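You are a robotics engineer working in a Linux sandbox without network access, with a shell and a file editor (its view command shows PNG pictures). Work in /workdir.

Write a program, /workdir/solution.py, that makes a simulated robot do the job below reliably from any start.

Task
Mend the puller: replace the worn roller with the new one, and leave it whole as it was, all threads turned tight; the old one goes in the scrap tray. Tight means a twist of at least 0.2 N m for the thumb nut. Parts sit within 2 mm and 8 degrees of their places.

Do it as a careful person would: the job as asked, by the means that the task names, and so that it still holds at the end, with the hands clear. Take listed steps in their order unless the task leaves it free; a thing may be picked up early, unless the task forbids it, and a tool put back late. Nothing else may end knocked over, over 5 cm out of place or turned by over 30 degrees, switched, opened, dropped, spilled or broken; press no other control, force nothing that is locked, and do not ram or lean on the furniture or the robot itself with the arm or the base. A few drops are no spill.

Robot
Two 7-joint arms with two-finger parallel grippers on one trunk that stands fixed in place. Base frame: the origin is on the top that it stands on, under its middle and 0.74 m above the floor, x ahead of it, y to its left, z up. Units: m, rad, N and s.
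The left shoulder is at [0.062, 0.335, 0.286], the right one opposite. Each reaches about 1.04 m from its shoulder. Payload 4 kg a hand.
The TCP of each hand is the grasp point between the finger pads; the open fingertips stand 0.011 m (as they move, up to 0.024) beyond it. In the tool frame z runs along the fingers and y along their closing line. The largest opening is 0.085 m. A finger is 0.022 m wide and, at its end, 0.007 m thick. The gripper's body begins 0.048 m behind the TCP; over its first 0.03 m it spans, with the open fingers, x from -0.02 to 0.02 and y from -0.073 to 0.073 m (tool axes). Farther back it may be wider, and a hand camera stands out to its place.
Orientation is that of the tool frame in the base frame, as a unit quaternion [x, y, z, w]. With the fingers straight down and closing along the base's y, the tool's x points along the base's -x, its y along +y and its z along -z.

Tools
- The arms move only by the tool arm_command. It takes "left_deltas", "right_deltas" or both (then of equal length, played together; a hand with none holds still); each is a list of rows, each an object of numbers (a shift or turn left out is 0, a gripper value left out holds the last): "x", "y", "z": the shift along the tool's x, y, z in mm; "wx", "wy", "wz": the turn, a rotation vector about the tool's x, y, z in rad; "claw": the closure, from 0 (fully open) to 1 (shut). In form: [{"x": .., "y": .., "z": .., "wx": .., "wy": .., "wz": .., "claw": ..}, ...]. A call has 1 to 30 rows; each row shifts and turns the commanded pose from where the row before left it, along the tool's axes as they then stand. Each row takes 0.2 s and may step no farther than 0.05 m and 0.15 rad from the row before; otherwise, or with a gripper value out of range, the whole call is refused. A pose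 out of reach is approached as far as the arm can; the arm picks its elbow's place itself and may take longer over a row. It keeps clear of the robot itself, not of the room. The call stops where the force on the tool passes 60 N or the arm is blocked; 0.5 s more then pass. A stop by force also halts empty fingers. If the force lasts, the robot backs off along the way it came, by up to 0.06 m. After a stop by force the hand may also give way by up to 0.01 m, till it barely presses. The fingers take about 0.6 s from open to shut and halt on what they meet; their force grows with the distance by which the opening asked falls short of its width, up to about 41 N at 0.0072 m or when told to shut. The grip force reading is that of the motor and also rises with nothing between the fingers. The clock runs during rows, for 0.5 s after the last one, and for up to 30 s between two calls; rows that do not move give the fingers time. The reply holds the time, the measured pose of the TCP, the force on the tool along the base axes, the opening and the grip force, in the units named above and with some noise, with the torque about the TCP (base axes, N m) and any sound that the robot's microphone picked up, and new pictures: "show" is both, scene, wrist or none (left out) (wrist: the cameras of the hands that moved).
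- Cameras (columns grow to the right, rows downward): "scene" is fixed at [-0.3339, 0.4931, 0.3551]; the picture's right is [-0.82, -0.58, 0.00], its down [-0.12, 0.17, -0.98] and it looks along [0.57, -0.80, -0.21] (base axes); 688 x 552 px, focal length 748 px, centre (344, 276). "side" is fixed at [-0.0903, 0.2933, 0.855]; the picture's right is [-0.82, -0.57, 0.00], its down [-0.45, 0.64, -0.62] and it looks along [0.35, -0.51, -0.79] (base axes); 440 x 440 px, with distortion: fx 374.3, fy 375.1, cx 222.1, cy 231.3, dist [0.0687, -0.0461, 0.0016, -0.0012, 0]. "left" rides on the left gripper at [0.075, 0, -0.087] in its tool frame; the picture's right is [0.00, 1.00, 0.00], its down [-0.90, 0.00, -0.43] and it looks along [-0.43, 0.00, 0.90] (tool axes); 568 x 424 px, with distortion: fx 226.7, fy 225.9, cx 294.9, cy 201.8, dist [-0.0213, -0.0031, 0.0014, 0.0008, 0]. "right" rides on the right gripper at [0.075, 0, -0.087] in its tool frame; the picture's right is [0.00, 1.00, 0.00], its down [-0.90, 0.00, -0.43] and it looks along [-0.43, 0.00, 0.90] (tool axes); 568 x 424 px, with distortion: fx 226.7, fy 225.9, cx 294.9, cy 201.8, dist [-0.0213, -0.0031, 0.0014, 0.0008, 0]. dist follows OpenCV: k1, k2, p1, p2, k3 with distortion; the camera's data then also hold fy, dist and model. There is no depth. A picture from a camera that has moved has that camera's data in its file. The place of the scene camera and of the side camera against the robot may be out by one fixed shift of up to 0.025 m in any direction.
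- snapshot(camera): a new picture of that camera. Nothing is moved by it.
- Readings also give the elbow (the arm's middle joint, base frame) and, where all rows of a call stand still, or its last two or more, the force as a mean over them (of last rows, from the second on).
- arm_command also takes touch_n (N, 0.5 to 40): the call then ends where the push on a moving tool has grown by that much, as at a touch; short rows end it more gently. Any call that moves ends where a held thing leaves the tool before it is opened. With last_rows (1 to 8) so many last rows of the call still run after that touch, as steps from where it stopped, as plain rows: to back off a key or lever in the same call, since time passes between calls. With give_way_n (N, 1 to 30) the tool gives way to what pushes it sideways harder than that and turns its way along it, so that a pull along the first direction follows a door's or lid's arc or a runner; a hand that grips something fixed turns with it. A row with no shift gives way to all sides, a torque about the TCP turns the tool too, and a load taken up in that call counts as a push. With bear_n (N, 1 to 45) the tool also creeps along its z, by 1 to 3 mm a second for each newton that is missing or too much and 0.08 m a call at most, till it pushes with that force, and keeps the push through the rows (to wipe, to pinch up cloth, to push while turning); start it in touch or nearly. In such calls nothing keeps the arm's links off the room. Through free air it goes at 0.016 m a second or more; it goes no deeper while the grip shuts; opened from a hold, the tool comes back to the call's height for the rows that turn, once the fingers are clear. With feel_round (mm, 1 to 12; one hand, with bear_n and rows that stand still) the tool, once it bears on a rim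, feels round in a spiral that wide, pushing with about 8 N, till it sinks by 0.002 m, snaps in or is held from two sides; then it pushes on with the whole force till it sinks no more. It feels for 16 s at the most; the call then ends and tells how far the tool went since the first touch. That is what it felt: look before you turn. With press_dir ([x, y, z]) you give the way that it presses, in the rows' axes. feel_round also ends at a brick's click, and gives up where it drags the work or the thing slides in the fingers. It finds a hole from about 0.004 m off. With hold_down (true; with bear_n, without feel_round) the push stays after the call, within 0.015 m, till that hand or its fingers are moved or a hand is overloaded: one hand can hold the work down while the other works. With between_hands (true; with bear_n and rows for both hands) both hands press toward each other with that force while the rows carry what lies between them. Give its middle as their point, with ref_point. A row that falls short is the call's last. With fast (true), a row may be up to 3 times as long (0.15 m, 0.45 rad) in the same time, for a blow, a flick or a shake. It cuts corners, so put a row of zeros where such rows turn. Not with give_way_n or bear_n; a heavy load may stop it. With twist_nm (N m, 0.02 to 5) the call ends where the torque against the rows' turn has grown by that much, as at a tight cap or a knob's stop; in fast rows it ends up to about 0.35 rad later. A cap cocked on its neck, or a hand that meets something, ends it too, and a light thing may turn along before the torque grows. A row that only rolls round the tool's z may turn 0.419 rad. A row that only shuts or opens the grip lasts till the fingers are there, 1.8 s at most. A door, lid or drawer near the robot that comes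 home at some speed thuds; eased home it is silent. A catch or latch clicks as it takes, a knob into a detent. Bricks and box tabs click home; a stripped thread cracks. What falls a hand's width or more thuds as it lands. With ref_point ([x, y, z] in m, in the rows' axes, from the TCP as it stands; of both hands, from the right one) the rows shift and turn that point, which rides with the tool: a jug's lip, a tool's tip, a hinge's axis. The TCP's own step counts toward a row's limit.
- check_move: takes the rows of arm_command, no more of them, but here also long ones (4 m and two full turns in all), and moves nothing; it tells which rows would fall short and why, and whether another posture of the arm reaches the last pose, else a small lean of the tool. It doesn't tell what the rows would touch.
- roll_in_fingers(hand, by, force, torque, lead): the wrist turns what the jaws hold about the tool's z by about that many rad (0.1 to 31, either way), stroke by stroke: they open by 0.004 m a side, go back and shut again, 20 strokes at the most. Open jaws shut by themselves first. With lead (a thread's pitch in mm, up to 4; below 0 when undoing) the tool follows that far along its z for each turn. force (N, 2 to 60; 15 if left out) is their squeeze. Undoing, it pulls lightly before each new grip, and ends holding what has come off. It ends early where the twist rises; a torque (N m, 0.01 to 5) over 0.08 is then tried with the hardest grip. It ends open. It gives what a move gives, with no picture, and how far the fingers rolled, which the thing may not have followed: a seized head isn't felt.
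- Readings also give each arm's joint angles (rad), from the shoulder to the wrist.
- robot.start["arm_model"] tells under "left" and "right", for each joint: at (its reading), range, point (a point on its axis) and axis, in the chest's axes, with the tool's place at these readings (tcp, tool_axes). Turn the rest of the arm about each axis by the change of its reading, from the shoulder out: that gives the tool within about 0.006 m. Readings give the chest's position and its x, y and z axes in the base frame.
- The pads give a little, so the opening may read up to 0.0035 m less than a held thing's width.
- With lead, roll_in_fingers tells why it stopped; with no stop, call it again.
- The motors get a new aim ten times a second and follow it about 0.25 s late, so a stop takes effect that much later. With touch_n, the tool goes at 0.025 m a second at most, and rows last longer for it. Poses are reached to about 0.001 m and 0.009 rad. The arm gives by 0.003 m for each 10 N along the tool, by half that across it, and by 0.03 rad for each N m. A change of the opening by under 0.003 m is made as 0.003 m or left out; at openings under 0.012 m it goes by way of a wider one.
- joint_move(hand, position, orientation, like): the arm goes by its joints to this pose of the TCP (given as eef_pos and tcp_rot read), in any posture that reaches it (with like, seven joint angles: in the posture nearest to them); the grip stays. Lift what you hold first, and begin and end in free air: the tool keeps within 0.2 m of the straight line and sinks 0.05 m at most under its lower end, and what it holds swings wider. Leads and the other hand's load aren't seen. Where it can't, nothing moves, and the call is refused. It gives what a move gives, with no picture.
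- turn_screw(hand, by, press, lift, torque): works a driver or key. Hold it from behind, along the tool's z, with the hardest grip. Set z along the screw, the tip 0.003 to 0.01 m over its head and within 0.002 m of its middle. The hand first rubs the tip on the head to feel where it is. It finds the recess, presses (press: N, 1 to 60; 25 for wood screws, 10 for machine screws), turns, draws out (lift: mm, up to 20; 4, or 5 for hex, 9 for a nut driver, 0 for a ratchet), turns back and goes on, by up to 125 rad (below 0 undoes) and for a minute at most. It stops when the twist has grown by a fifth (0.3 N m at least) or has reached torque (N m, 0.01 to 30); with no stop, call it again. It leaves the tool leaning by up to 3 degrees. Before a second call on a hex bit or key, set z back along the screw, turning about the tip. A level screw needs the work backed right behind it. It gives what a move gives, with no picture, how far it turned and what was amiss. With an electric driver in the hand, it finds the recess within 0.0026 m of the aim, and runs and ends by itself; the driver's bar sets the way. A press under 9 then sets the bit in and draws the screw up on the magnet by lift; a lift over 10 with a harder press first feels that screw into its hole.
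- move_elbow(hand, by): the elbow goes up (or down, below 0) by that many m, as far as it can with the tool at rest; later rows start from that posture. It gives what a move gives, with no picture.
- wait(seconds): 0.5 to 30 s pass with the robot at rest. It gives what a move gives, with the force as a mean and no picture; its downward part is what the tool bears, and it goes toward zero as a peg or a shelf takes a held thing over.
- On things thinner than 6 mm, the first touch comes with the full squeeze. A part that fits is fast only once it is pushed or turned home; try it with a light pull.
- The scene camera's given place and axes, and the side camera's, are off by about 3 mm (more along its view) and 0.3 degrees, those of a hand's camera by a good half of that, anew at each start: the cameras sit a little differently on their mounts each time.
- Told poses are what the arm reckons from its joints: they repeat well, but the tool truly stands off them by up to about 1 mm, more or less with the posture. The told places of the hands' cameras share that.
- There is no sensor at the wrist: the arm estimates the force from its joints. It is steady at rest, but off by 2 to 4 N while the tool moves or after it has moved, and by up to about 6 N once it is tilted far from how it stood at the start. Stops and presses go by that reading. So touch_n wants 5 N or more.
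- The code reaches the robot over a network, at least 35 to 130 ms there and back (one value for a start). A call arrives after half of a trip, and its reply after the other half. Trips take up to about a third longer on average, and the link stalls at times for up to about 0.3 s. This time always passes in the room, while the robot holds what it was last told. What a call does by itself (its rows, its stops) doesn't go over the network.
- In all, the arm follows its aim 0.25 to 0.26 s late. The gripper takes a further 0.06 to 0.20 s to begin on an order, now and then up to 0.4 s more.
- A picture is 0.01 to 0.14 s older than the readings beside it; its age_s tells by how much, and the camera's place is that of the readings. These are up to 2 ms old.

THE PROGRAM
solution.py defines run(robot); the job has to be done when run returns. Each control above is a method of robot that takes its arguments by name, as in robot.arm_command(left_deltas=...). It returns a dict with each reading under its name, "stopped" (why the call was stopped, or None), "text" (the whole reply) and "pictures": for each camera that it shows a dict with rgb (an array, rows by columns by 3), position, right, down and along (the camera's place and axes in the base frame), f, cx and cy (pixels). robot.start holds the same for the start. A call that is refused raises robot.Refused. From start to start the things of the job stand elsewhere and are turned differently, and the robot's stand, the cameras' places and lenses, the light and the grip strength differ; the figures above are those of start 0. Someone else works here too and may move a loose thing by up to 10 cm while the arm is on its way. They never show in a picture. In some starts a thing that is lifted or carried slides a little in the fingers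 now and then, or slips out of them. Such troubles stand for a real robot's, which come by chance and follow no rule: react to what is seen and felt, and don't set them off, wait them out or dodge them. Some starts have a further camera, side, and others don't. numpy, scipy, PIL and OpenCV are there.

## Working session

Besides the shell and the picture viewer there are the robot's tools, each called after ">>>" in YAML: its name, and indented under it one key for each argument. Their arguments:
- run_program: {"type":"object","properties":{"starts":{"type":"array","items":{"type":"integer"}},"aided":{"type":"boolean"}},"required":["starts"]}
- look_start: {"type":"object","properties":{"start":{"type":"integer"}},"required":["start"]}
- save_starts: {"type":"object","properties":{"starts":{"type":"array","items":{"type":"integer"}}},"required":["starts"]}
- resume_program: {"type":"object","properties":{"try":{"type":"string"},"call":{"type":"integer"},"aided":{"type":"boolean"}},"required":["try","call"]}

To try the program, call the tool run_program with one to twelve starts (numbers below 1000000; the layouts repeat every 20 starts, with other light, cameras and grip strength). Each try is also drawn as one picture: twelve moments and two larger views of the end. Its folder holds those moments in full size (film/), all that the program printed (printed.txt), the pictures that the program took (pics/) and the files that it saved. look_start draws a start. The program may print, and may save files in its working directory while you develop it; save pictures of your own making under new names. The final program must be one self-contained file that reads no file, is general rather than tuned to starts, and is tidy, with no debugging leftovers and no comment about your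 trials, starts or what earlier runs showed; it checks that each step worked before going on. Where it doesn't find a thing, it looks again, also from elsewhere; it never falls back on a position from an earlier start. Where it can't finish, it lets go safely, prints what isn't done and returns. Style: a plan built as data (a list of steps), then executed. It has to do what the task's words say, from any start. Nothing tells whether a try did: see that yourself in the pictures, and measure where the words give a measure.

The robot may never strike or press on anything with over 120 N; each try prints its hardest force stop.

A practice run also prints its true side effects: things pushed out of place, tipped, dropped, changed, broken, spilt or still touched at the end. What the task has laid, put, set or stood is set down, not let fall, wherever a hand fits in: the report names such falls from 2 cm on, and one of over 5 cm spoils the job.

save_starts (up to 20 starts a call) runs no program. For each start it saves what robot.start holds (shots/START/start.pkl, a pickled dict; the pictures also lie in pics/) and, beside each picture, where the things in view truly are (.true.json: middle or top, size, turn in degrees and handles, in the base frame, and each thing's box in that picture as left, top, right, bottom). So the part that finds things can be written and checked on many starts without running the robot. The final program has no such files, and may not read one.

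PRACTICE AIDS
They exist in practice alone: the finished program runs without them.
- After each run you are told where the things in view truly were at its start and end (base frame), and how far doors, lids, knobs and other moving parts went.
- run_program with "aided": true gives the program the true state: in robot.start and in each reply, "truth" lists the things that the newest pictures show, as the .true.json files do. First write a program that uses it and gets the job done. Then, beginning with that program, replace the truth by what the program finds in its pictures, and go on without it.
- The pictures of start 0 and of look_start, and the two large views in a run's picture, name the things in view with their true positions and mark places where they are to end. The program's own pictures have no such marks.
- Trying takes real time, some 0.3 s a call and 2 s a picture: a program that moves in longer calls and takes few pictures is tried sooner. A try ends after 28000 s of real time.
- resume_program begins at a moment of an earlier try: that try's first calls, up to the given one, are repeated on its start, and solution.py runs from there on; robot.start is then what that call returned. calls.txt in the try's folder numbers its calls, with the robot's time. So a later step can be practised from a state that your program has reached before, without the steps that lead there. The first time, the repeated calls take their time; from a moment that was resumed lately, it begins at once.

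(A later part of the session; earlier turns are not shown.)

View /workdir/v/el.png

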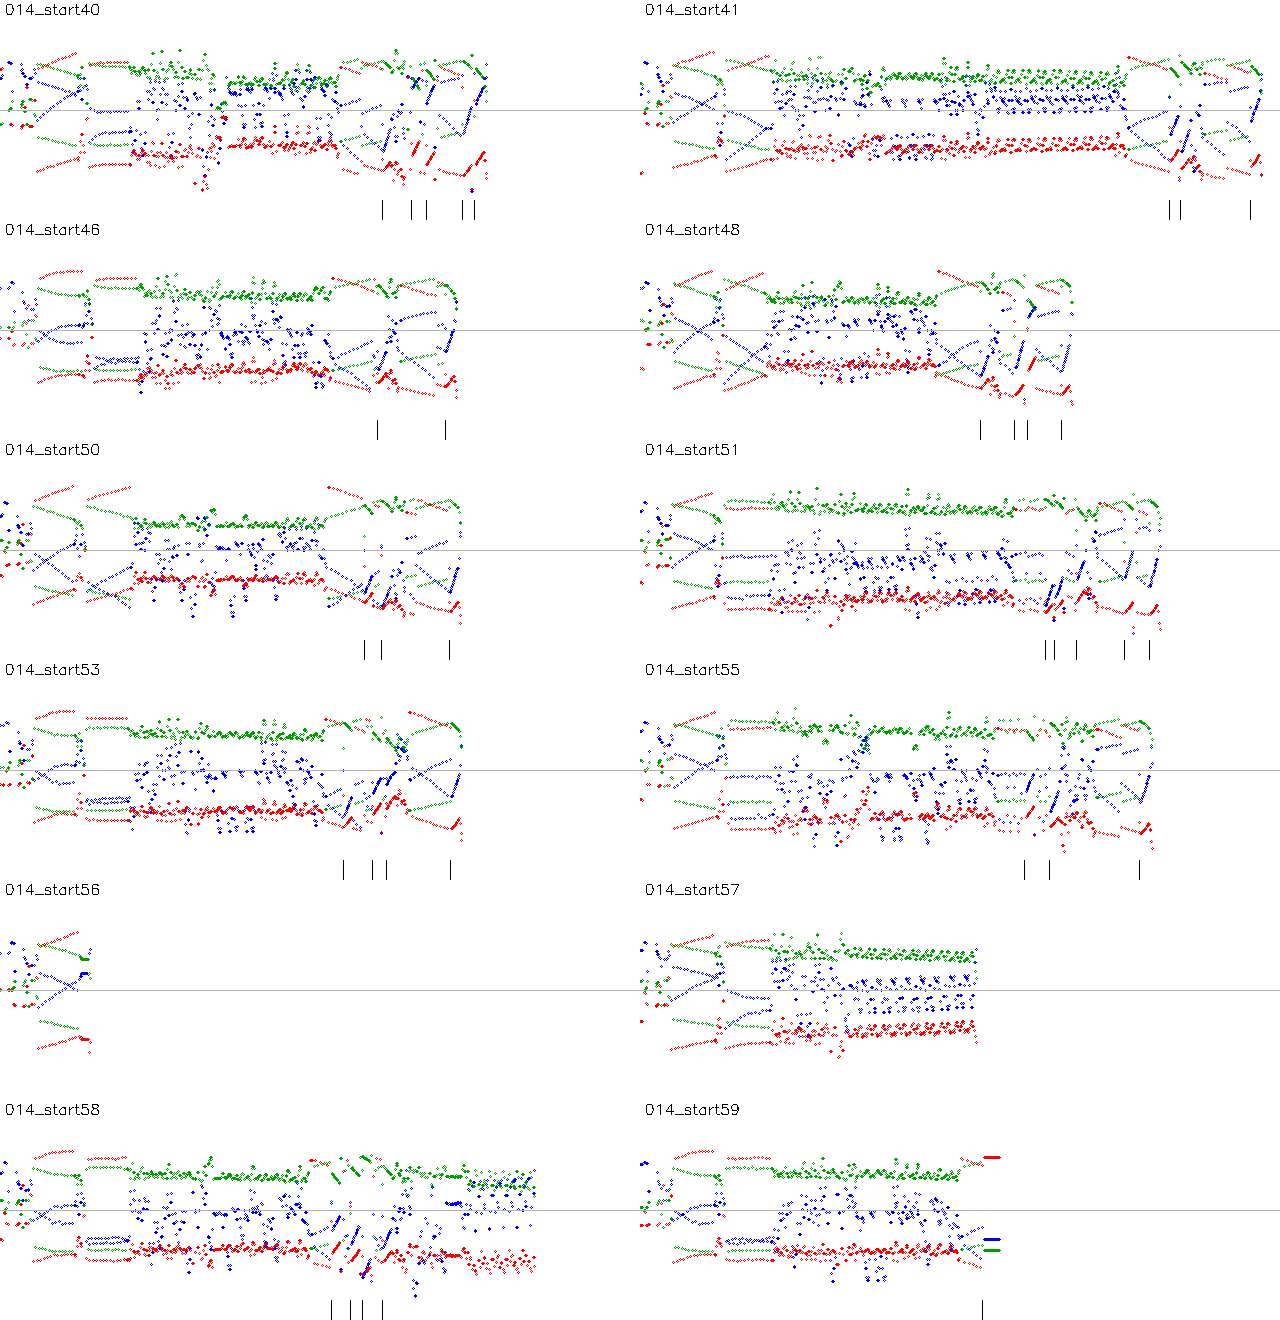

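View /workdir/v/pic.png

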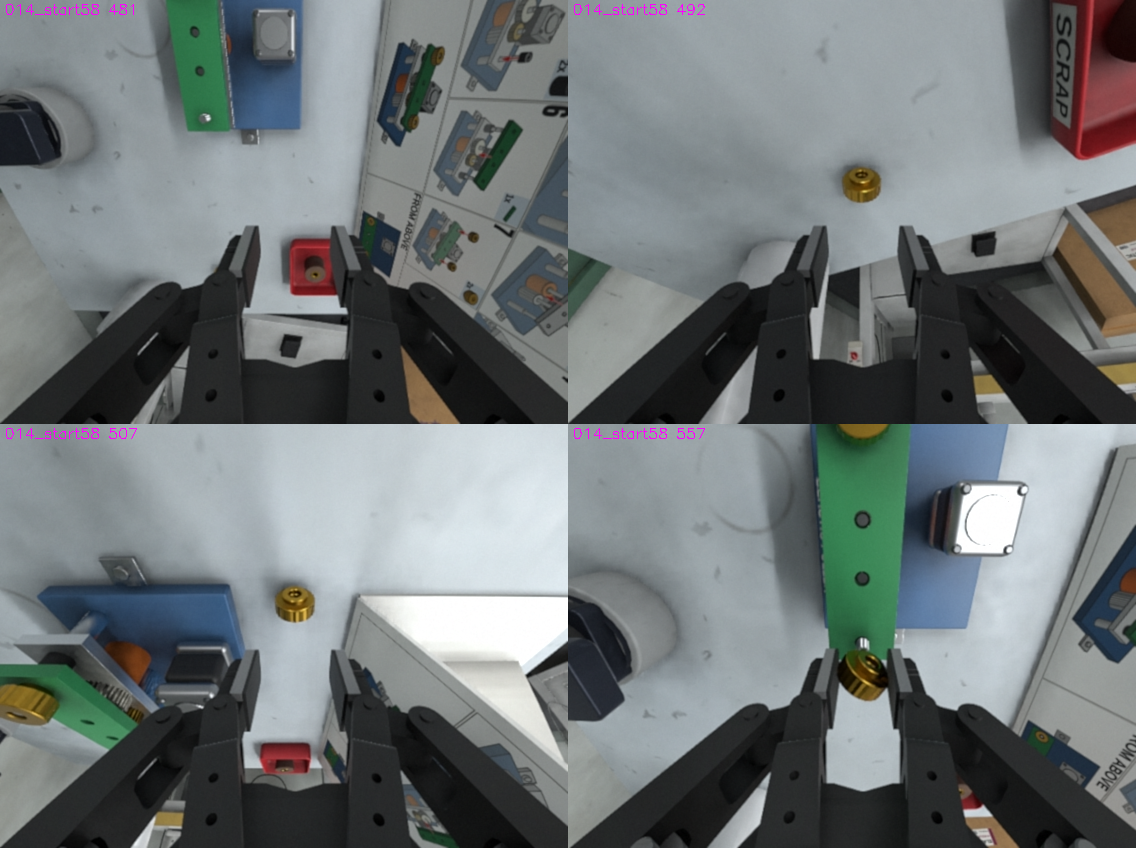

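```bash
cd /workdir; ls; wc -l src/*.py; cat src/a_shapes.py
```

```text
benches.pkl
build.py
drawb.py
ed.py
kin.py
lib0.py
main.py
mast.py
mk_benches.py
mock.py
montage.py
pic.py
pics
runs
shots
show.py
solution.py
src
start0
t_b.py
t_el.py
t_s.py
t_seat.py
v
vis0.py
  192 src/a_shapes.py
  144 src/b_vision.py
  209 src/c_arm.py
  558 src/d_job.py
   75 src/z_dev.py
 1178 total
"""Mend the elastic puller: take it apart, swap the worn roller for the new one, build it up again.

The right arm does all the work and sees with its own camera. Lengths are in m, angles in rad.
"""
from dataclasses import dataclass
from itertools import product

import cv2
import numpy as np
from scipy import ndimage
from scipy.spatial.transform import Rotation

PLAN = [
    ("make_room",),
    ("survey",),
    ("measure_puller",),
    ("reserve_room", "gear cover"),
    ("reserve_room", "bearing plate"),
    ("unscrew", "right thumb nut"),
    ("take_off", "right thumb nut"),
    ("unscrew", "left thumb nut"),
    ("take_off", "left thumb nut"),
    ("take_off", "gear cover"),
    ("take_off", "right spacer"),
    ("take_off", "left spacer"),
    ("take_off", "small gear"),
    ("take_off", "large gear"),
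    ("take_off", "bearing plate"),
    ("scrap", "worn roller"),
    ("put_on", "new roller"),
    ("put_on", "bearing plate"),
    ("put_on", "large gear"),
    ("put_on", "small gear"),
    ("put_on", "left spacer"),
    ("put_on", "right spacer"),
    ("put_on", "gear cover"),
    ("put_on", "left thumb nut"),
    ("screw_tight", "left thumb nut"),
    ("put_on", "right thumb nut"),
    ("screw_tight", "right thumb nut"),
    ("withdraw",),
]
ATTEMPTS = 8


class Trouble(Exception):
    """A step cannot go on as planned."""


# ---------------------------------------------------------------- the things

SAMPLES = (np.arange(9) + 0.5) / 9


def turned(angle):
    return Rotation.from_euler("z", angle).as_matrix()


def wrapped(angle):
    return (angle + np.pi) % (2 * np.pi) - np.pi


def ring(radius, pieces, z=0.0, y=0.0):
    """A circular edge, as an array [piece, sample, point or outward normal, xyz]."""
    angle = (np.arange(pieces)[:, None] + SAMPLES) * 2 * np.pi / pieces
    normal = np.stack([np.cos(angle), np.sin(angle), 0 * angle], -1)
    return np.stack([normal * radius + [0, y, z], normal], -2)


def rectangle(half_x, half_y, z=0.0, x=0.0, corner=0.002):
    """The four edges of a rectangle without its corners, in the form that ring gives."""
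    sides = []
    for normal in np.array([[1.0, 0, 0], [-1, 0, 0], [0, 1, 0], [0, -1, 0]]):
        out, half = (half_x, half_y - corner) if normal[0] else (half_y, half_x - corner)
        pieces = round(half / 0.004)
        along = ((np.arange(pieces)[:, None] + SAMPLES) / pieces * 2 - 1) * half
        points = normal * out + along[..., None] * np.cross([0, 0, 1], normal) + [x, 0, z]
        sides.append(np.stack([points, np.broadcast_to(normal, points.shape)], -2))
    return np.concatenate(sides)


def placed(edges, position, axes):
    moved = edges @ axes.T
    moved[..., 0, :] += position
    return moved


@dataclass
class Kind:
    """What a thing looks like. Its own frame has its origin in the middle of its top."""
    width: float
    length: float
    height: float
    depth: float        # how far the fingertips reach down its sides
    edges: np.ndarray   # the edges of its top
    tint: tuple         # ranges of log(red / green), log(green / blue) and brightness
    blur: float = 0.3   # in pixels; teeth make a soft outline

    @property
    def round(self):
        return self.width == self.length

    @property
    def radius(self):
        return np.linalg.norm(self.edges[..., 0, :2], axis=-1).max()

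    @property
    def face(self):
        """Lines on its top, between the outline and the bore."""
        if self.round:
            return np.concatenate([ring(share * self.width, 3) for share in (0.28, 0.35, 0.42)])
        return np.concatenate([rectangle(self.width / 2 - gap, self.length / 2 - gap) for gap in (0.003, 0.012)])

    @property
    def foot(self):
        """Points on the outline of its underside."""
        outline = ring(self.width / 2, 16) if self.round else rectangle(self.width / 2, self.length / 2, corner=0)
        return outline[:, 4, 0] - [0, 0, self.height]

    def block(self, place, margin=0.0):
        """It as a block with rounded corners: x, y, heading, half sizes, corner radius, top."""
        sizes = (0, 0, self.width / 2 + margin) if self.round else (self.width / 2, self.length / 2, margin)
        return (*place.top[:2], place.heading, *sizes, place.top[2])


@dataclass
class Place:
    """Where a thing is: the middle of its top, and how it is turned about the vertical."""
    top: np.ndarray
    heading: float = 0.0


GREEN = ((-2.0, -0.2), (0.1, 2.0), (25, 255))
ORANGE = ((0.35, 1.3), (0.3, 2.5), (50, 255))
RED = ((0.55, 3.0), (-0.7, 0.3), (20, 255))
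BRASS = ((-0.15, 0.55), (0.1, 3.0), (20, 255))
BROWN = ((0.1, 0.6), (-0.05, 0.5), (15, 130))
BLACK = ((-0.3, 0.3), (-0.3, 0.3), (0, 85))
PALE = ((-0.15, 0.2), (-0.15, 0.3), (55, 255))

BORE = 0.0043
STUDS = (-0.060, 0.060)     # along the puller, from the middle of its cover
WHEEL_SHAFT, ROLLER_SHAFT = -0.017, 0.015
STUD_TOP, SHAFT_TOP, BASE_TOP = 0.0885, 0.0726, 0.014
THREAD_PITCH, THREAD_LENGTH = 0.00125, 0.0077
TRAY_FLOOR = 0.004

ROLLER_EDGES = np.concatenate([ring(0.018, 16), ring(0.008, 12), ring(BORE, 8)])
PLATE_EDGES = np.concatenate(
    [rectangle(0.022, 0.074)] + [ring(BORE, 6, y=y) for y in (*STUDS, WHEEL_SHAFT, ROLLER_SHAFT)])

NUT = Kind(0.026, 0.026, 0.015, 0.012, np.concatenate([ring(0.0135, 16, -0.0007), ring(0.0045, 8)]), BRASS)
SPACER = Kind(0.0155, 0.0155, 0.014, 0.011, np.concatenate([ring(0.0076, 12), ring(BORE, 8)]), BLACK)
SMALL_GEAR = Kind(0.026, 0.026, 0.010, 0.008, np.concatenate([ring(0.0135, 10), ring(BORE, 8)]), BRASS, 1.3)
LARGE_GEAR = Kind(0.036, 0.036, 0.010, 0.008, np.concatenate([ring(0.0185, 10), ring(BORE, 8)]), PALE, 1.3)
COVER = Kind(0.044, 0.148, 0.008, 0.0065, PLATE_EDGES, GREEN)
BEARING_PLATE = Kind(0.044, 0.148, 0.008, 0.0065, PLATE_EDGES, PALE)
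WORN_ROLLER = Kind(0.036, 0.036, 0.030, 0.013, ROLLER_EDGES, BROWN)
NEW_ROLLER = Kind(0.036, 0.036, 0.030, 0.018, ROLLER_EDGES, ORANGE)
TRAY = Kind(0.090, 0.110, 0.028, 0.0, rectangle(0.045, 0.055, corner=0.008), RED)

# Each part's kind, and its seat: how far along the puller, and the height of its top.
PARTS = {
    "right thumb nut": (NUT, STUDS[0], 0.090),
    "left thumb nut": (NUT, STUDS[1], 0.090),
    "gear cover": (COVER, 0.0, 0.075),
    "right spacer": (SPACER, STUDS[0], 0.067),
    "left spacer": (SPACER, STUDS[1], 0.067),
    "small gear": (SMALL_GEAR, WHEEL_SHAFT, 0.063),
    "large gear": (LARGE_GEAR, ROLLER_SHAFT, 0.063),
    "bearing plate": (BEARING_PLATE, 0.0, 0.053),
    "worn roller": (WORN_ROLLER, ROLLER_SHAFT, 0.044),
    "new roller": (NEW_ROLLER, ROLLER_SHAFT, 0.044),
}
KINDS = {name: kind for name, (kind, _, _) in PARTS.items()} | {"scrap tray": TRAY}


def whole_puller_edges():
    """The edges that show on the whole puller from above; its frame stands on the table under the cover."""
    cover = rectangle(0.022, 0.074, 0.075)
    base = rectangle(0.065, 0.080, BASE_TOP, x=0.035)[::2]
    edges = [cover[abs(cover[:, 4, 0, 0]) > 0.012], base[base[:, 4, 0, 0] > 0.035]]
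    edges += [ring(BORE, 6, 0.075, y) for y in (WHEEL_SHAFT, ROLLER_SHAFT)]
    edges += [ring(0.0135, 12, 0.0893, y) for y in STUDS] + [ring(0.0032, 6, STUD_TOP, y) for y in STUDS]
    return np.concatenate(edges)


# The puller's fixed pieces as blocks: x, y, half sizes, top.
PULLER_BLOCKS = [(0.035, 0.0, 0.065, 0.080, BASE_TOP), (0.035, 0.0, 0.013, 0.106, 0.008),
                 (0.070, 0.015, 0.022, 0.022, 0.062), (0.0, WHEEL_SHAFT, 0.013, 0.013, 0.044),
                 (0.0, 0.0, 0.004, 0.021, SHAFT_TOP)] + [(0.0, y, 0.007, 0.007, STUD_TOP) for y in STUDS]
```

```bash
cd /workdir; cat src/b_vision.py
```

```text
# ---------------------------------------------------------------- seeing

CAMERA_PLACE = np.array([0.075, 0.0, -0.0876])
CAMERA_AXES = Rotation.from_rotvec([-0.349, -0.349, 1.543]).as_matrix()


class View:
    """A picture of the hand's camera. mount is how the camera sits off its drawing: a shift and a turn."""

    def __init__(self, picture, tcp, mount):
        self.rgb = np.asarray(picture["rgb"], np.float32)
        self.focal = np.array([picture["f"], picture.get("fy", picture["f"])])
        self.centre = np.array([picture["cx"], picture["cy"]]) - 0.5
        self.dist = picture.get("dist", [0.0] * 5)
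        told = Rotation.from_matrix(np.column_stack([picture[key] for key in ("right", "down", "along")]))
        self.tcp, self.tool = tcp, told.as_matrix() @ CAMERA_AXES.T
        self.mounted(mount)

    def mounted(self, mount):
        self.eye = self.tcp + self.tool @ (CAMERA_PLACE + mount[:3])
        self.axes = self.tool @ CAMERA_AXES @ Rotation.from_rotvec(mount[3:]).as_matrix()
        return self

    def project(self, points):
        """Pixels of points in the base frame; those far out of sight go to (-9, -9)."""
        x, y, z = np.moveaxis((points - self.eye) @ self.axes, -1, 0)
        in_front = np.hypot(x, y) < 1.9 * z
        x, y = x / np.where(in_front, z, 1), y / np.where(in_front, z, 1)
        k1, k2, p1, p2, k3 = self.dist
        r = x * x + y * y
        gain = 1 + r * (k1 + r * (k2 + r * k3))
        bent = np.stack([x * gain + 2 * p1 * x * y + p2 * (r + 2 * x * x),
                         y * gain + 2 * p2 * x * y + p1 * (r + 2 * y * y)], -1)
        return np.where(in_front[..., None], bent * self.focal + self.centre, -9.0)

    def shows(self, pixels):
        return ((pixels > 3) & (pixels < np.array(self.rgb.shape[1::-1]) - 4)).all(-1)

    def sample(self, pixels):
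        flat = pixels.reshape(-1, pixels.shape[-2], 2).astype(np.float32)
        colours = cv2.remap(self.rgb, flat, None, cv2.INTER_CUBIC, borderMode=cv2.BORDER_REPLICATE)
        return colours.reshape(*pixels.shape[:-1], 3).clip(0, 255)

    def bare_table(self, points):
        """Which points of the table top show bare: they lie in the largest calm grey area of the picture."""
        tone = np.log(cv2.GaussianBlur(self.rgb, (0, 0), 1.0) + 20)
        slope = np.hypot(cv2.Sobel(tone, -1, 1, 0), cv2.Sobel(tone, -1, 0, 1)).max(-1) / 8
        grey = (np.ptp(tone, axis=-1) < 0.2) & (tone.mean(-1) > np.log(75))
        areas, _ = ndimage.label(ndimage.binary_erosion(grey & (slope < 0.022), iterations=2, border_value=1))
        largest = 1 + np.bincount(areas.ravel(), minlength=2)[1:].argmax()
        table = ndimage.binary_dilation(areas == largest, iterations=3)
        islands, count = ndimage.label(~table)
        each = np.arange(1, count + 1)
        stain = ((ndimage.maximum(slope, islands, each) < 0.09) & (ndimage.sum(~grey, islands, each) < 3)
                 & (ndimage.sum(~table, islands, each) < 1500))
        table |= np.r_[False, stain][islands]
        pixels = self.project(points)
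        shown = self.shows(pixels)
        column, row = np.moveaxis(np.rint(pixels * shown[..., None]).astype(int), -1, 0)
        return shown & table[row, column]


def tinted(colours, tint):
    red, green, blue = np.moveaxis(np.log(colours + 4), -1, 0)
    measures = (red - green, green - blue, colours.mean(-1))
    return np.all([(low <= value) & (value <= high) for value, (low, high) in zip(measures, tint)], axis=0)


def match(view, kind, around, span, allowed, headings, step):
    """Search a level plane for the top of a thing, by its edges and its colour. Gives a score and a Place."""
    reach = int(kind.radius / step) + 2
    ticks = np.arange(-int(span / step) - reach, int(span / step) + reach + 1) * step
    points = np.stack([*np.meshgrid(ticks, ticks, indexing="ij"), np.zeros((len(ticks),) * 2)], -1) + around
    pixels = view.project(points)
    shown = view.shows(pixels)
    colours = cv2.GaussianBlur(view.sample(pixels), (0, 0), max(0.8, 0.0009 / step))
    tone = np.log(colours + 20)
    slope = (cv2.Sobel(tone, -1, 0, 1) + 1j * cv2.Sobel(tone, -1, 1, 0)) / 8
    energy = (abs(slope) ** 2).mean(-1).astype(np.float32) + 1e-9
    sharp = np.clip(2 * (1 - 0.8 * cv2.GaussianBlur(energy, (0, 0), 3) / energy), 0, 1)
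    # Squaring a slope doubles its angle, so that dark-to-light and light-to-dark count alike.
    lines = (slope ** 2).mean(-1) / (energy + 0.015 ** 2) * sharp * shown
    layers = [layer.astype(np.float32) for layer in (lines.real, lines.imag, tinted(colours, kind.tint) & shown)]
    valid = np.zeros(shown.shape, bool)
    valid[reach:-reach, reach:-reach] = allowed(points[reach:-reach, reach:-reach])
    best = (0.0, None)
    for heading in headings:
        edges = placed(kind.edges, 0, turned(heading)).reshape(-1, 2, 3)
        face = placed(kind.face, 0, turned(heading)).reshape(-1, 2, 3)
        normals = (edges[:, 1, 0] + 1j * edges[:, 1, 1]) ** 2
        responses = []
        for layer, spots, weights in zip(layers, (edges, edges, face), (normals.real, normals.imag, 1.0)):
            kernel = np.zeros((2 * reach + 1,) * 2, np.float32)
            np.add.at(kernel, tuple(np.rint(spots[:, 0, :2] / step).astype(int).T + reach), weights / len(spots))
            responses.append(cv2.filter2D(layer, -1, kernel))
        score = (responses[0] + responses[1]) * np.clip(responses[2] / 0.7, 0, 1) ** 2 * valid
        peak = np.unravel_index(score.argmax(), score.shape)
        if score[peak] > best[0]:
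            best = (float(score[peak]), Place(points[peak], heading))
    return best


def nearest_edges(view, edges, reach, blur):
    """For each piece of edge, the colour step nearest to it in the picture: pixels, normals and a weight."""
    pixels = view.project(edges[..., 0, :])
    normals = np.gradient(pixels, axis=1)[..., ::-1] * [1, -1]
    normals /= np.linalg.norm(normals, axis=-1, keepdims=True) + 1e-9
    shifts = np.arange(-reach - 3, reach + 3.01, 0.25)
    profile = view.sample(pixels[:, :, None] + normals[:, :, None] * shifts[:, None]).mean(1)
    profile = ndimage.gaussian_filter1d(profile, blur / 0.25, axis=1, mode="nearest")[:, 8:-8]
    steps = np.linalg.norm(profile[:, 4:] - profile[:, :-4], axis=-1) / (profile[:, 2:-2].mean(-1) + 30)
    shifts = shifts[11:-11]
    before, here, after = steps[:, :-2], steps[:, 1:-1], steps[:, 2:]
    peaks = (here >= before) & (here > after)
    best = np.arange(len(edges)), np.argmax(peaks * np.sqrt(here) * np.exp(-0.5 * (shifts / reach) ** 2), 1)
    fine = (before - after)[best] / (2 * (before - 2 * here + after)[best] - 1e-9)
    shift = shifts[best[1]] + 0.25 * np.clip(fine, -1, 1)
    weights = peaks[best] * view.shows(pixels).all(1) * np.minimum(1, here[best] / 0.15)
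    return pixels + normals * shift[:, None, None], normals, weights


def fit(scene, guess, doubt, reaches=(3, 2, 1.5, 1.5), blur=0.3):
    """Adjust the numbers in guess, each within about its doubt, till the model's edges lie on the pictures' edges.

    scene(numbers) gives pairs of a view and the edges in it. Gives the numbers and the share of edges met.
    """
    guess, doubt, change = np.array(guess, float), np.array(doubt), np.zeros(len(guess))
    for reach in reaches:
        found = [nearest_edges(view, edges, reach, blur) for view, edges in scene(guess + change * doubt)]
        strength = np.concatenate([weights for _, _, weights in found])

        def misses(trial):
            pairs = zip(scene(guess + trial * doubt), found)
            return np.concatenate([((view.project(edges[..., 0, :]) - aims) * normals).sum(-1).mean(1)
                                   for (view, edges), (aims, normals, _) in pairs])

        for _ in range(4):
            miss = misses(change)
            slopes = np.column_stack([misses(change + 1e-3 * unit) - miss for unit in np.eye(len(guess))]) / 1e-3
            weighted = slopes.T * (4 * strength / (1 + (miss / (0.3 * reach)) ** 2))
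            change -= np.linalg.solve(weighted @ slopes + np.eye(len(guess)), weighted @ miss + change)
    return guess + change * doubt, float(np.mean(strength * (abs(misses(change)) < 0.8)))
```

```bash
cd /workdir; cat src/c_arm.py
```

```text
# ---------------------------------------------------------------- moving
# A pose is [x, y, z, yaw, lean]: the fingers point down, turned by yaw and leant about their closing line.

FULL_OPENING = 0.0853
WRIST_OFFSET, UPPER_ARM, FOREARM = 0.309, 0.4208, 0.3143
UP = np.array([0, 0, 1.0, 0, 0])
MAST = [(0, 0, 0, 0, 0, 0.055, 0.1), (-0.035, 0, 0, 0.09, 0.03, 0, 0.135), (-0.12, 0, 0, 0.1, 0, 0.025, 0.7)]


def tool_axes(poses):
    angles = np.asarray(poses)[..., 3:] + [0, np.pi]
    return Rotation.from_euler("ZY", angles.reshape(-1, 2)).as_matrix().reshape(*angles.shape[:-1], 3, 3)


def fingertip(opening):
    """How far the fingertips stand beyond the TCP; they swing forward as they close."""
    return 0.93 * np.sqrt(0.05714 ** 2 - (opening / 2 - 0.0049) ** 2) - 0.029


def hand_balls(opening):
    """The hand as balls in the tool's frame: x, y, z and radius."""
    half, tip = opening / 2, fingertip(opening)
    balls = [(x, half + 0.0035, tip - back, 0.005) for x in (-0.007, 0, 0.007) for back in (0.005, 0.015, 0.026)]
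    balls += [(0, half + 0.008, tip - 0.044, 0.015), (0, half / 2 + 0.030, -0.052, 0.019), (0, 0.05, -0.072, 0.021)]
    balls += [(x, -y, z, radius) for x, y, z, radius in balls]
    balls += [(0, 0, -0.075, 0.025), (0, 0, -0.11, 0.042)] + [(0, 0, z, 0.048) for z in (-0.16, -0.21, -0.26, -0.31)]
    return np.array(balls + [(0.082, 0, -0.1, 0.028), (0.05, 0, -0.12, 0.02)])


class Arm:
    """One arm. It keeps track of the commanded pose, which rows are relative to and which is not told."""

    def __init__(self, robot, hand):
        self.robot, self.hand = robot, hand
        joints = np.array(robot.start["arm_model"][hand]["point"]) + robot.start["chest position"]
        self.shoulder = np.array([*joints[0, :2], joints[1, 2]])
        self.pose = np.zeros(5)
        self.read(robot.start)
        self.restart()

    def read(self, reply):
        self.reply = reply
        self.tcp = np.array(reply[f"{self.hand}_eef_pos"])
        self.axes = Rotation.from_quat(reply[f"{self.hand}_tcp_rot"]).as_matrix()
        self.opening = reply[f"{self.hand}_opening"]
        self.twist = reply[f"{self.hand}_moment"][2]

    def restart(self):
        """Take the measured pose for the commanded one, as the robot does after a stop."""
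        self.aim, self.aim_axes = self.tcp.copy(), self.axes.copy()
        yaw = np.arctan2(-self.axes[0, 1], self.axes[1, 1])
        lean = np.arctan2(self.axes[2, 0], -self.axes[2, 2])
        self.pose = np.array([*self.tcp, self.pose[3] + wrapped(yaw - self.pose[3]), lean])

    def call(self, control, **arguments):
        try:
            return getattr(self.robot, control)(**arguments)
        except self.robot.Refused as refusal:
            raise Trouble(f"{control} was refused: {refusal}") from refusal

    def send(self, rows, **options):
        """Play rows, in as many calls as they need. Tells whether they were stopped."""
        for first in range(0, len(rows), 30):
            self.read(self.call("arm_command", **{f"{self.hand}_deltas": rows[first:first + 30]}, **options))
            if self.reply["stopped"]:
                self.restart()
                return True
        return False

    def rows(self, way, step=0.04, turn=0.14):
        """Rows through the poses of way, and where they leave the commanded pose. Shifts count in 0.1 mm."""
        rows, start, position, axes = [], self.pose, self.aim, self.aim_axes
        for end in way:
            count = int(max(np.linalg.norm((end - start)[:3]) / step, np.linalg.norm((end - start)[3:]) / turn)) + 1
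            for pose in np.linspace(start, end, count + 1)[1:]:
                shift = np.round(1000 * (pose[:3] - position) @ axes, 1)
                rotation = np.round(Rotation.from_matrix(axes.T @ tool_axes(pose)).as_rotvec(), 3)
                rows.append(dict(zip(("x", "y", "z", "wx", "wy", "wz"), map(float, (*shift, *rotation)))))
                position, axes = position + axes @ shift / 1000, axes @ Rotation.from_rotvec(rotation).as_matrix()
            start = end
        return rows, position, axes

    def push(self, pose, step=0.04, **options):
        """Go straight to a pose where something may be in the way. Tells whether the move was stopped."""
        rows, position, axes = self.rows([pose], step)
        if self.send(rows, **options):
            return True
        self.pose, self.aim, self.aim_axes = pose.copy(), position, axes
        return False

    def move(self, pose, step=0.04, **options):
        """Go straight to a pose through free air, and check that the tool is there."""
        if self.push(pose, step, **options):
            raise Trouble(self.reply["stopped"])
        turn = Rotation.from_matrix(self.axes @ self.aim_axes.T).as_rotvec()
        if np.linalg.norm(self.tcp - self.aim) > 0.004 or np.linalg.norm(turn) > 0.04:
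            self.restart()
            raise Trouble("the arm fell short")
        self.aim = self.aim + 0.25 * (self.tcp - self.aim)
        self.aim_axes = Rotation.from_rotvec(0.25 * turn).as_matrix() @ self.aim_axes

    def roll(self, angle, opening=None, before=0.0, after=0.0, rate=0.4, **options):
        """Set the fingers, turn about the vertical, and rise before and after that. Tells whether it was stopped."""
        count = int(abs(angle) / rate) + 1
        turn, before, after = round(-angle / count, 3), round(before, 4), round(after, 4)
        rows = [] if opening is None else [{"claw": 1 - opening / FULL_OPENING}]
        rows += [{"z": -1000 * before}] * bool(before) + [{"wz": turn}] * count + [{"z": -1000 * after}] * bool(after)
        if self.send(rows, **options):
            return True
        self.pose = self.pose + [0, 0, before + after, -turn * count, 0]
        self.aim = self.aim - self.aim_axes[:, 2] * (before + after)
        self.aim_axes = self.aim_axes @ turned(turn * count)
        return False

    def fingers(self, opening):
        self.send([{"claw": float(np.clip(1 - opening / FULL_OPENING, 0, 1))}])

    def view(self, mount):
        self.send([{"x": 0.0}], show="wrist")
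        return View(self.reply["pictures"][self.hand], self.tcp, mount)

    def wrist(self, poses):
        """From the shoulder to the wrist, and the last joint's angle with the elbow on top."""
        arm = poses[..., :3] - WRIST_OFFSET * tool_axes(poses)[..., 2] - self.shoulder
        return arm, poses[..., 3] + np.pi - np.arctan2(arm[..., 1], arm[..., 0])

    def reaches(self, poses):
        arm, last_joint = self.wrist(poses)
        length = np.linalg.norm(arm, axis=-1)
        return (length > 0.255) & (length < 0.715) & (abs(last_joint) < 2.45) & (np.hypot(*arm[..., :2].T).T > 0.15)

    def can_follow(self, way):
        rows, _, _ = self.rows(way, step=0.12, turn=0.5)
        return "short" not in self.call("check_move", **{f"{self.hand}_deltas": rows[:30]})["text"]

    def unfold(self, pose):
        """Go to an upright pose by the joints, into the posture with the elbow on top."""
        (x, y, z), last_joint = self.wrist(pose)
        elbow = np.arccos((x * x + y * y + z * z - UPPER_ARM ** 2 - FOREARM ** 2) / (2 * UPPER_ARM * FOREARM))
        lift = np.arctan2(np.hypot(x, y), z) - np.arctan2(FOREARM * np.sin(elbow), UPPER_ARM + FOREARM * np.cos(elbow))
        side = -np.sign(self.shoulder[1])
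        like = [side * np.arctan2(y, x), lift, 0, elbow, 0, np.pi - lift - elbow, side * wrapped(last_joint)]
        self.read(self.call("joint_move", hand=self.hand, position=pose[:3].tolist(), like=np.array(like).tolist(),
                            orientation=Rotation.from_matrix(tool_axes(pose)).as_quat().tolist()))
        self.pose = pose.copy()
        self.restart()
        if np.linalg.norm(self.tcp - pose[:3]) > 0.01:
            raise Trouble(f"the {self.hand} arm did not get to its place")


class Bench:
    """What is known of the table: where it is bare, where the things are, and how much room they leave."""

    CELL, CORNER = 0.003, np.array([-0.1, -0.55])

    def __init__(self, working_shoulder, idle_shoulder):
        ticks = [self.CORNER[axis] + self.CELL * np.arange(count) for axis, count in enumerate((267, 350))]
        self.points = np.stack([*np.meshgrid(*ticks, indexing="ij"), np.zeros((267, 350))], -1)
        self.bare = np.zeros((267, 350), bool)
        self.gap = None     # signed distance to whatever is neither bare table nor a known thing
        self.robot = [(*working_shoulder[:2], 0, 0, 0, 0.052, 0.4), (*idle_shoulder[:2], 0, 0, 0, 0.066, 0.6), *MAST]
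        self.puller = None
        self.places = {}

    def at(self, layer, points):
        cells = np.rint((points[..., :2] - self.CORNER) / self.CELL).astype(int).clip(0, np.array(layer.shape) - 1)
        return layer[cells[..., 0], cells[..., 1]]

    def enclosed(self):
        """The bare table together with whatever stands within it."""
        radius = 0.1 / self.CELL
        return ndimage.distance_transform_edt(ndimage.distance_transform_edt(~self.bare) < radius) > radius - 1

    def on_puller(self, x, y, z):
        return self.puller.top + turned(self.puller.heading) @ [x, y, z]

    def blocks(self, without=()):
        """The robot, the puller and the known things as blocks."""
        blocks = [(*self.on_puller(x, y, 0)[:2], self.puller.heading, half_x, half_y, 0, top)
                  for x, y, half_x, half_y, top in PULLER_BLOCKS]
        blocks += [KINDS[name].block(place) for name, place in self.places.items() if name not in without]
        return np.array(self.robot + blocks)

    @staticmethod
    def beside(blocks, points):
        """The level distance from each point to each block."""
        x, y, heading, half_x, half_y, corner, _ = blocks.T
        offset = ((points[..., :1] - x) + 1j * (points[..., 1:2] - y)) * np.exp(-1j * heading)
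        out_x, out_y = abs(offset.real) - half_x, abs(offset.imag) - half_y
        return np.hypot(out_x.clip(0), out_y.clip(0)) + np.maximum(out_x, out_y).clip(None, 0) - corner

    def map_strangers(self):
        """Whatever is not bare table, nor a known thing or its shadow, is to be kept clear of."""
        strange = ~self.bare & (self.beside(self.blocks(), self.points).min(-1) > 0.03)
        strange = ndimage.binary_opening(strange, iterations=6)
        self.gap = self.CELL * (ndimage.distance_transform_edt(~strange) - ndimage.distance_transform_edt(strange))

    def room(self, poses, balls, without=()):
        """The least distance between anything on the table and balls that ride on the tool, for each pose."""
        points = poses[:, None, :3] + balls[:, :3] @ tool_axes(poses).swapaxes(1, 2)
        height, blocks = points[..., 2], self.blocks(without)
        beside, above = self.beside(blocks, points), height[..., None] - blocks[:, 6]
        known = np.where((beside > 0) & (above > 0), np.hypot(beside, above), np.maximum(beside, above)).min(-1)
        # Strange things are taken to be 0.11 m high at their edge and to rise steeply from there, up to 0.28 m.
        strange = np.maximum(self.at(self.gap, points) + (height - 0.11).clip(0) / 2, height - 0.28)
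        table = np.where(balls[:, 3] > 0.01, height, np.inf)
        return (np.minimum(np.minimum(known, strange), table) - balls[:, 3]).min(-1)
```

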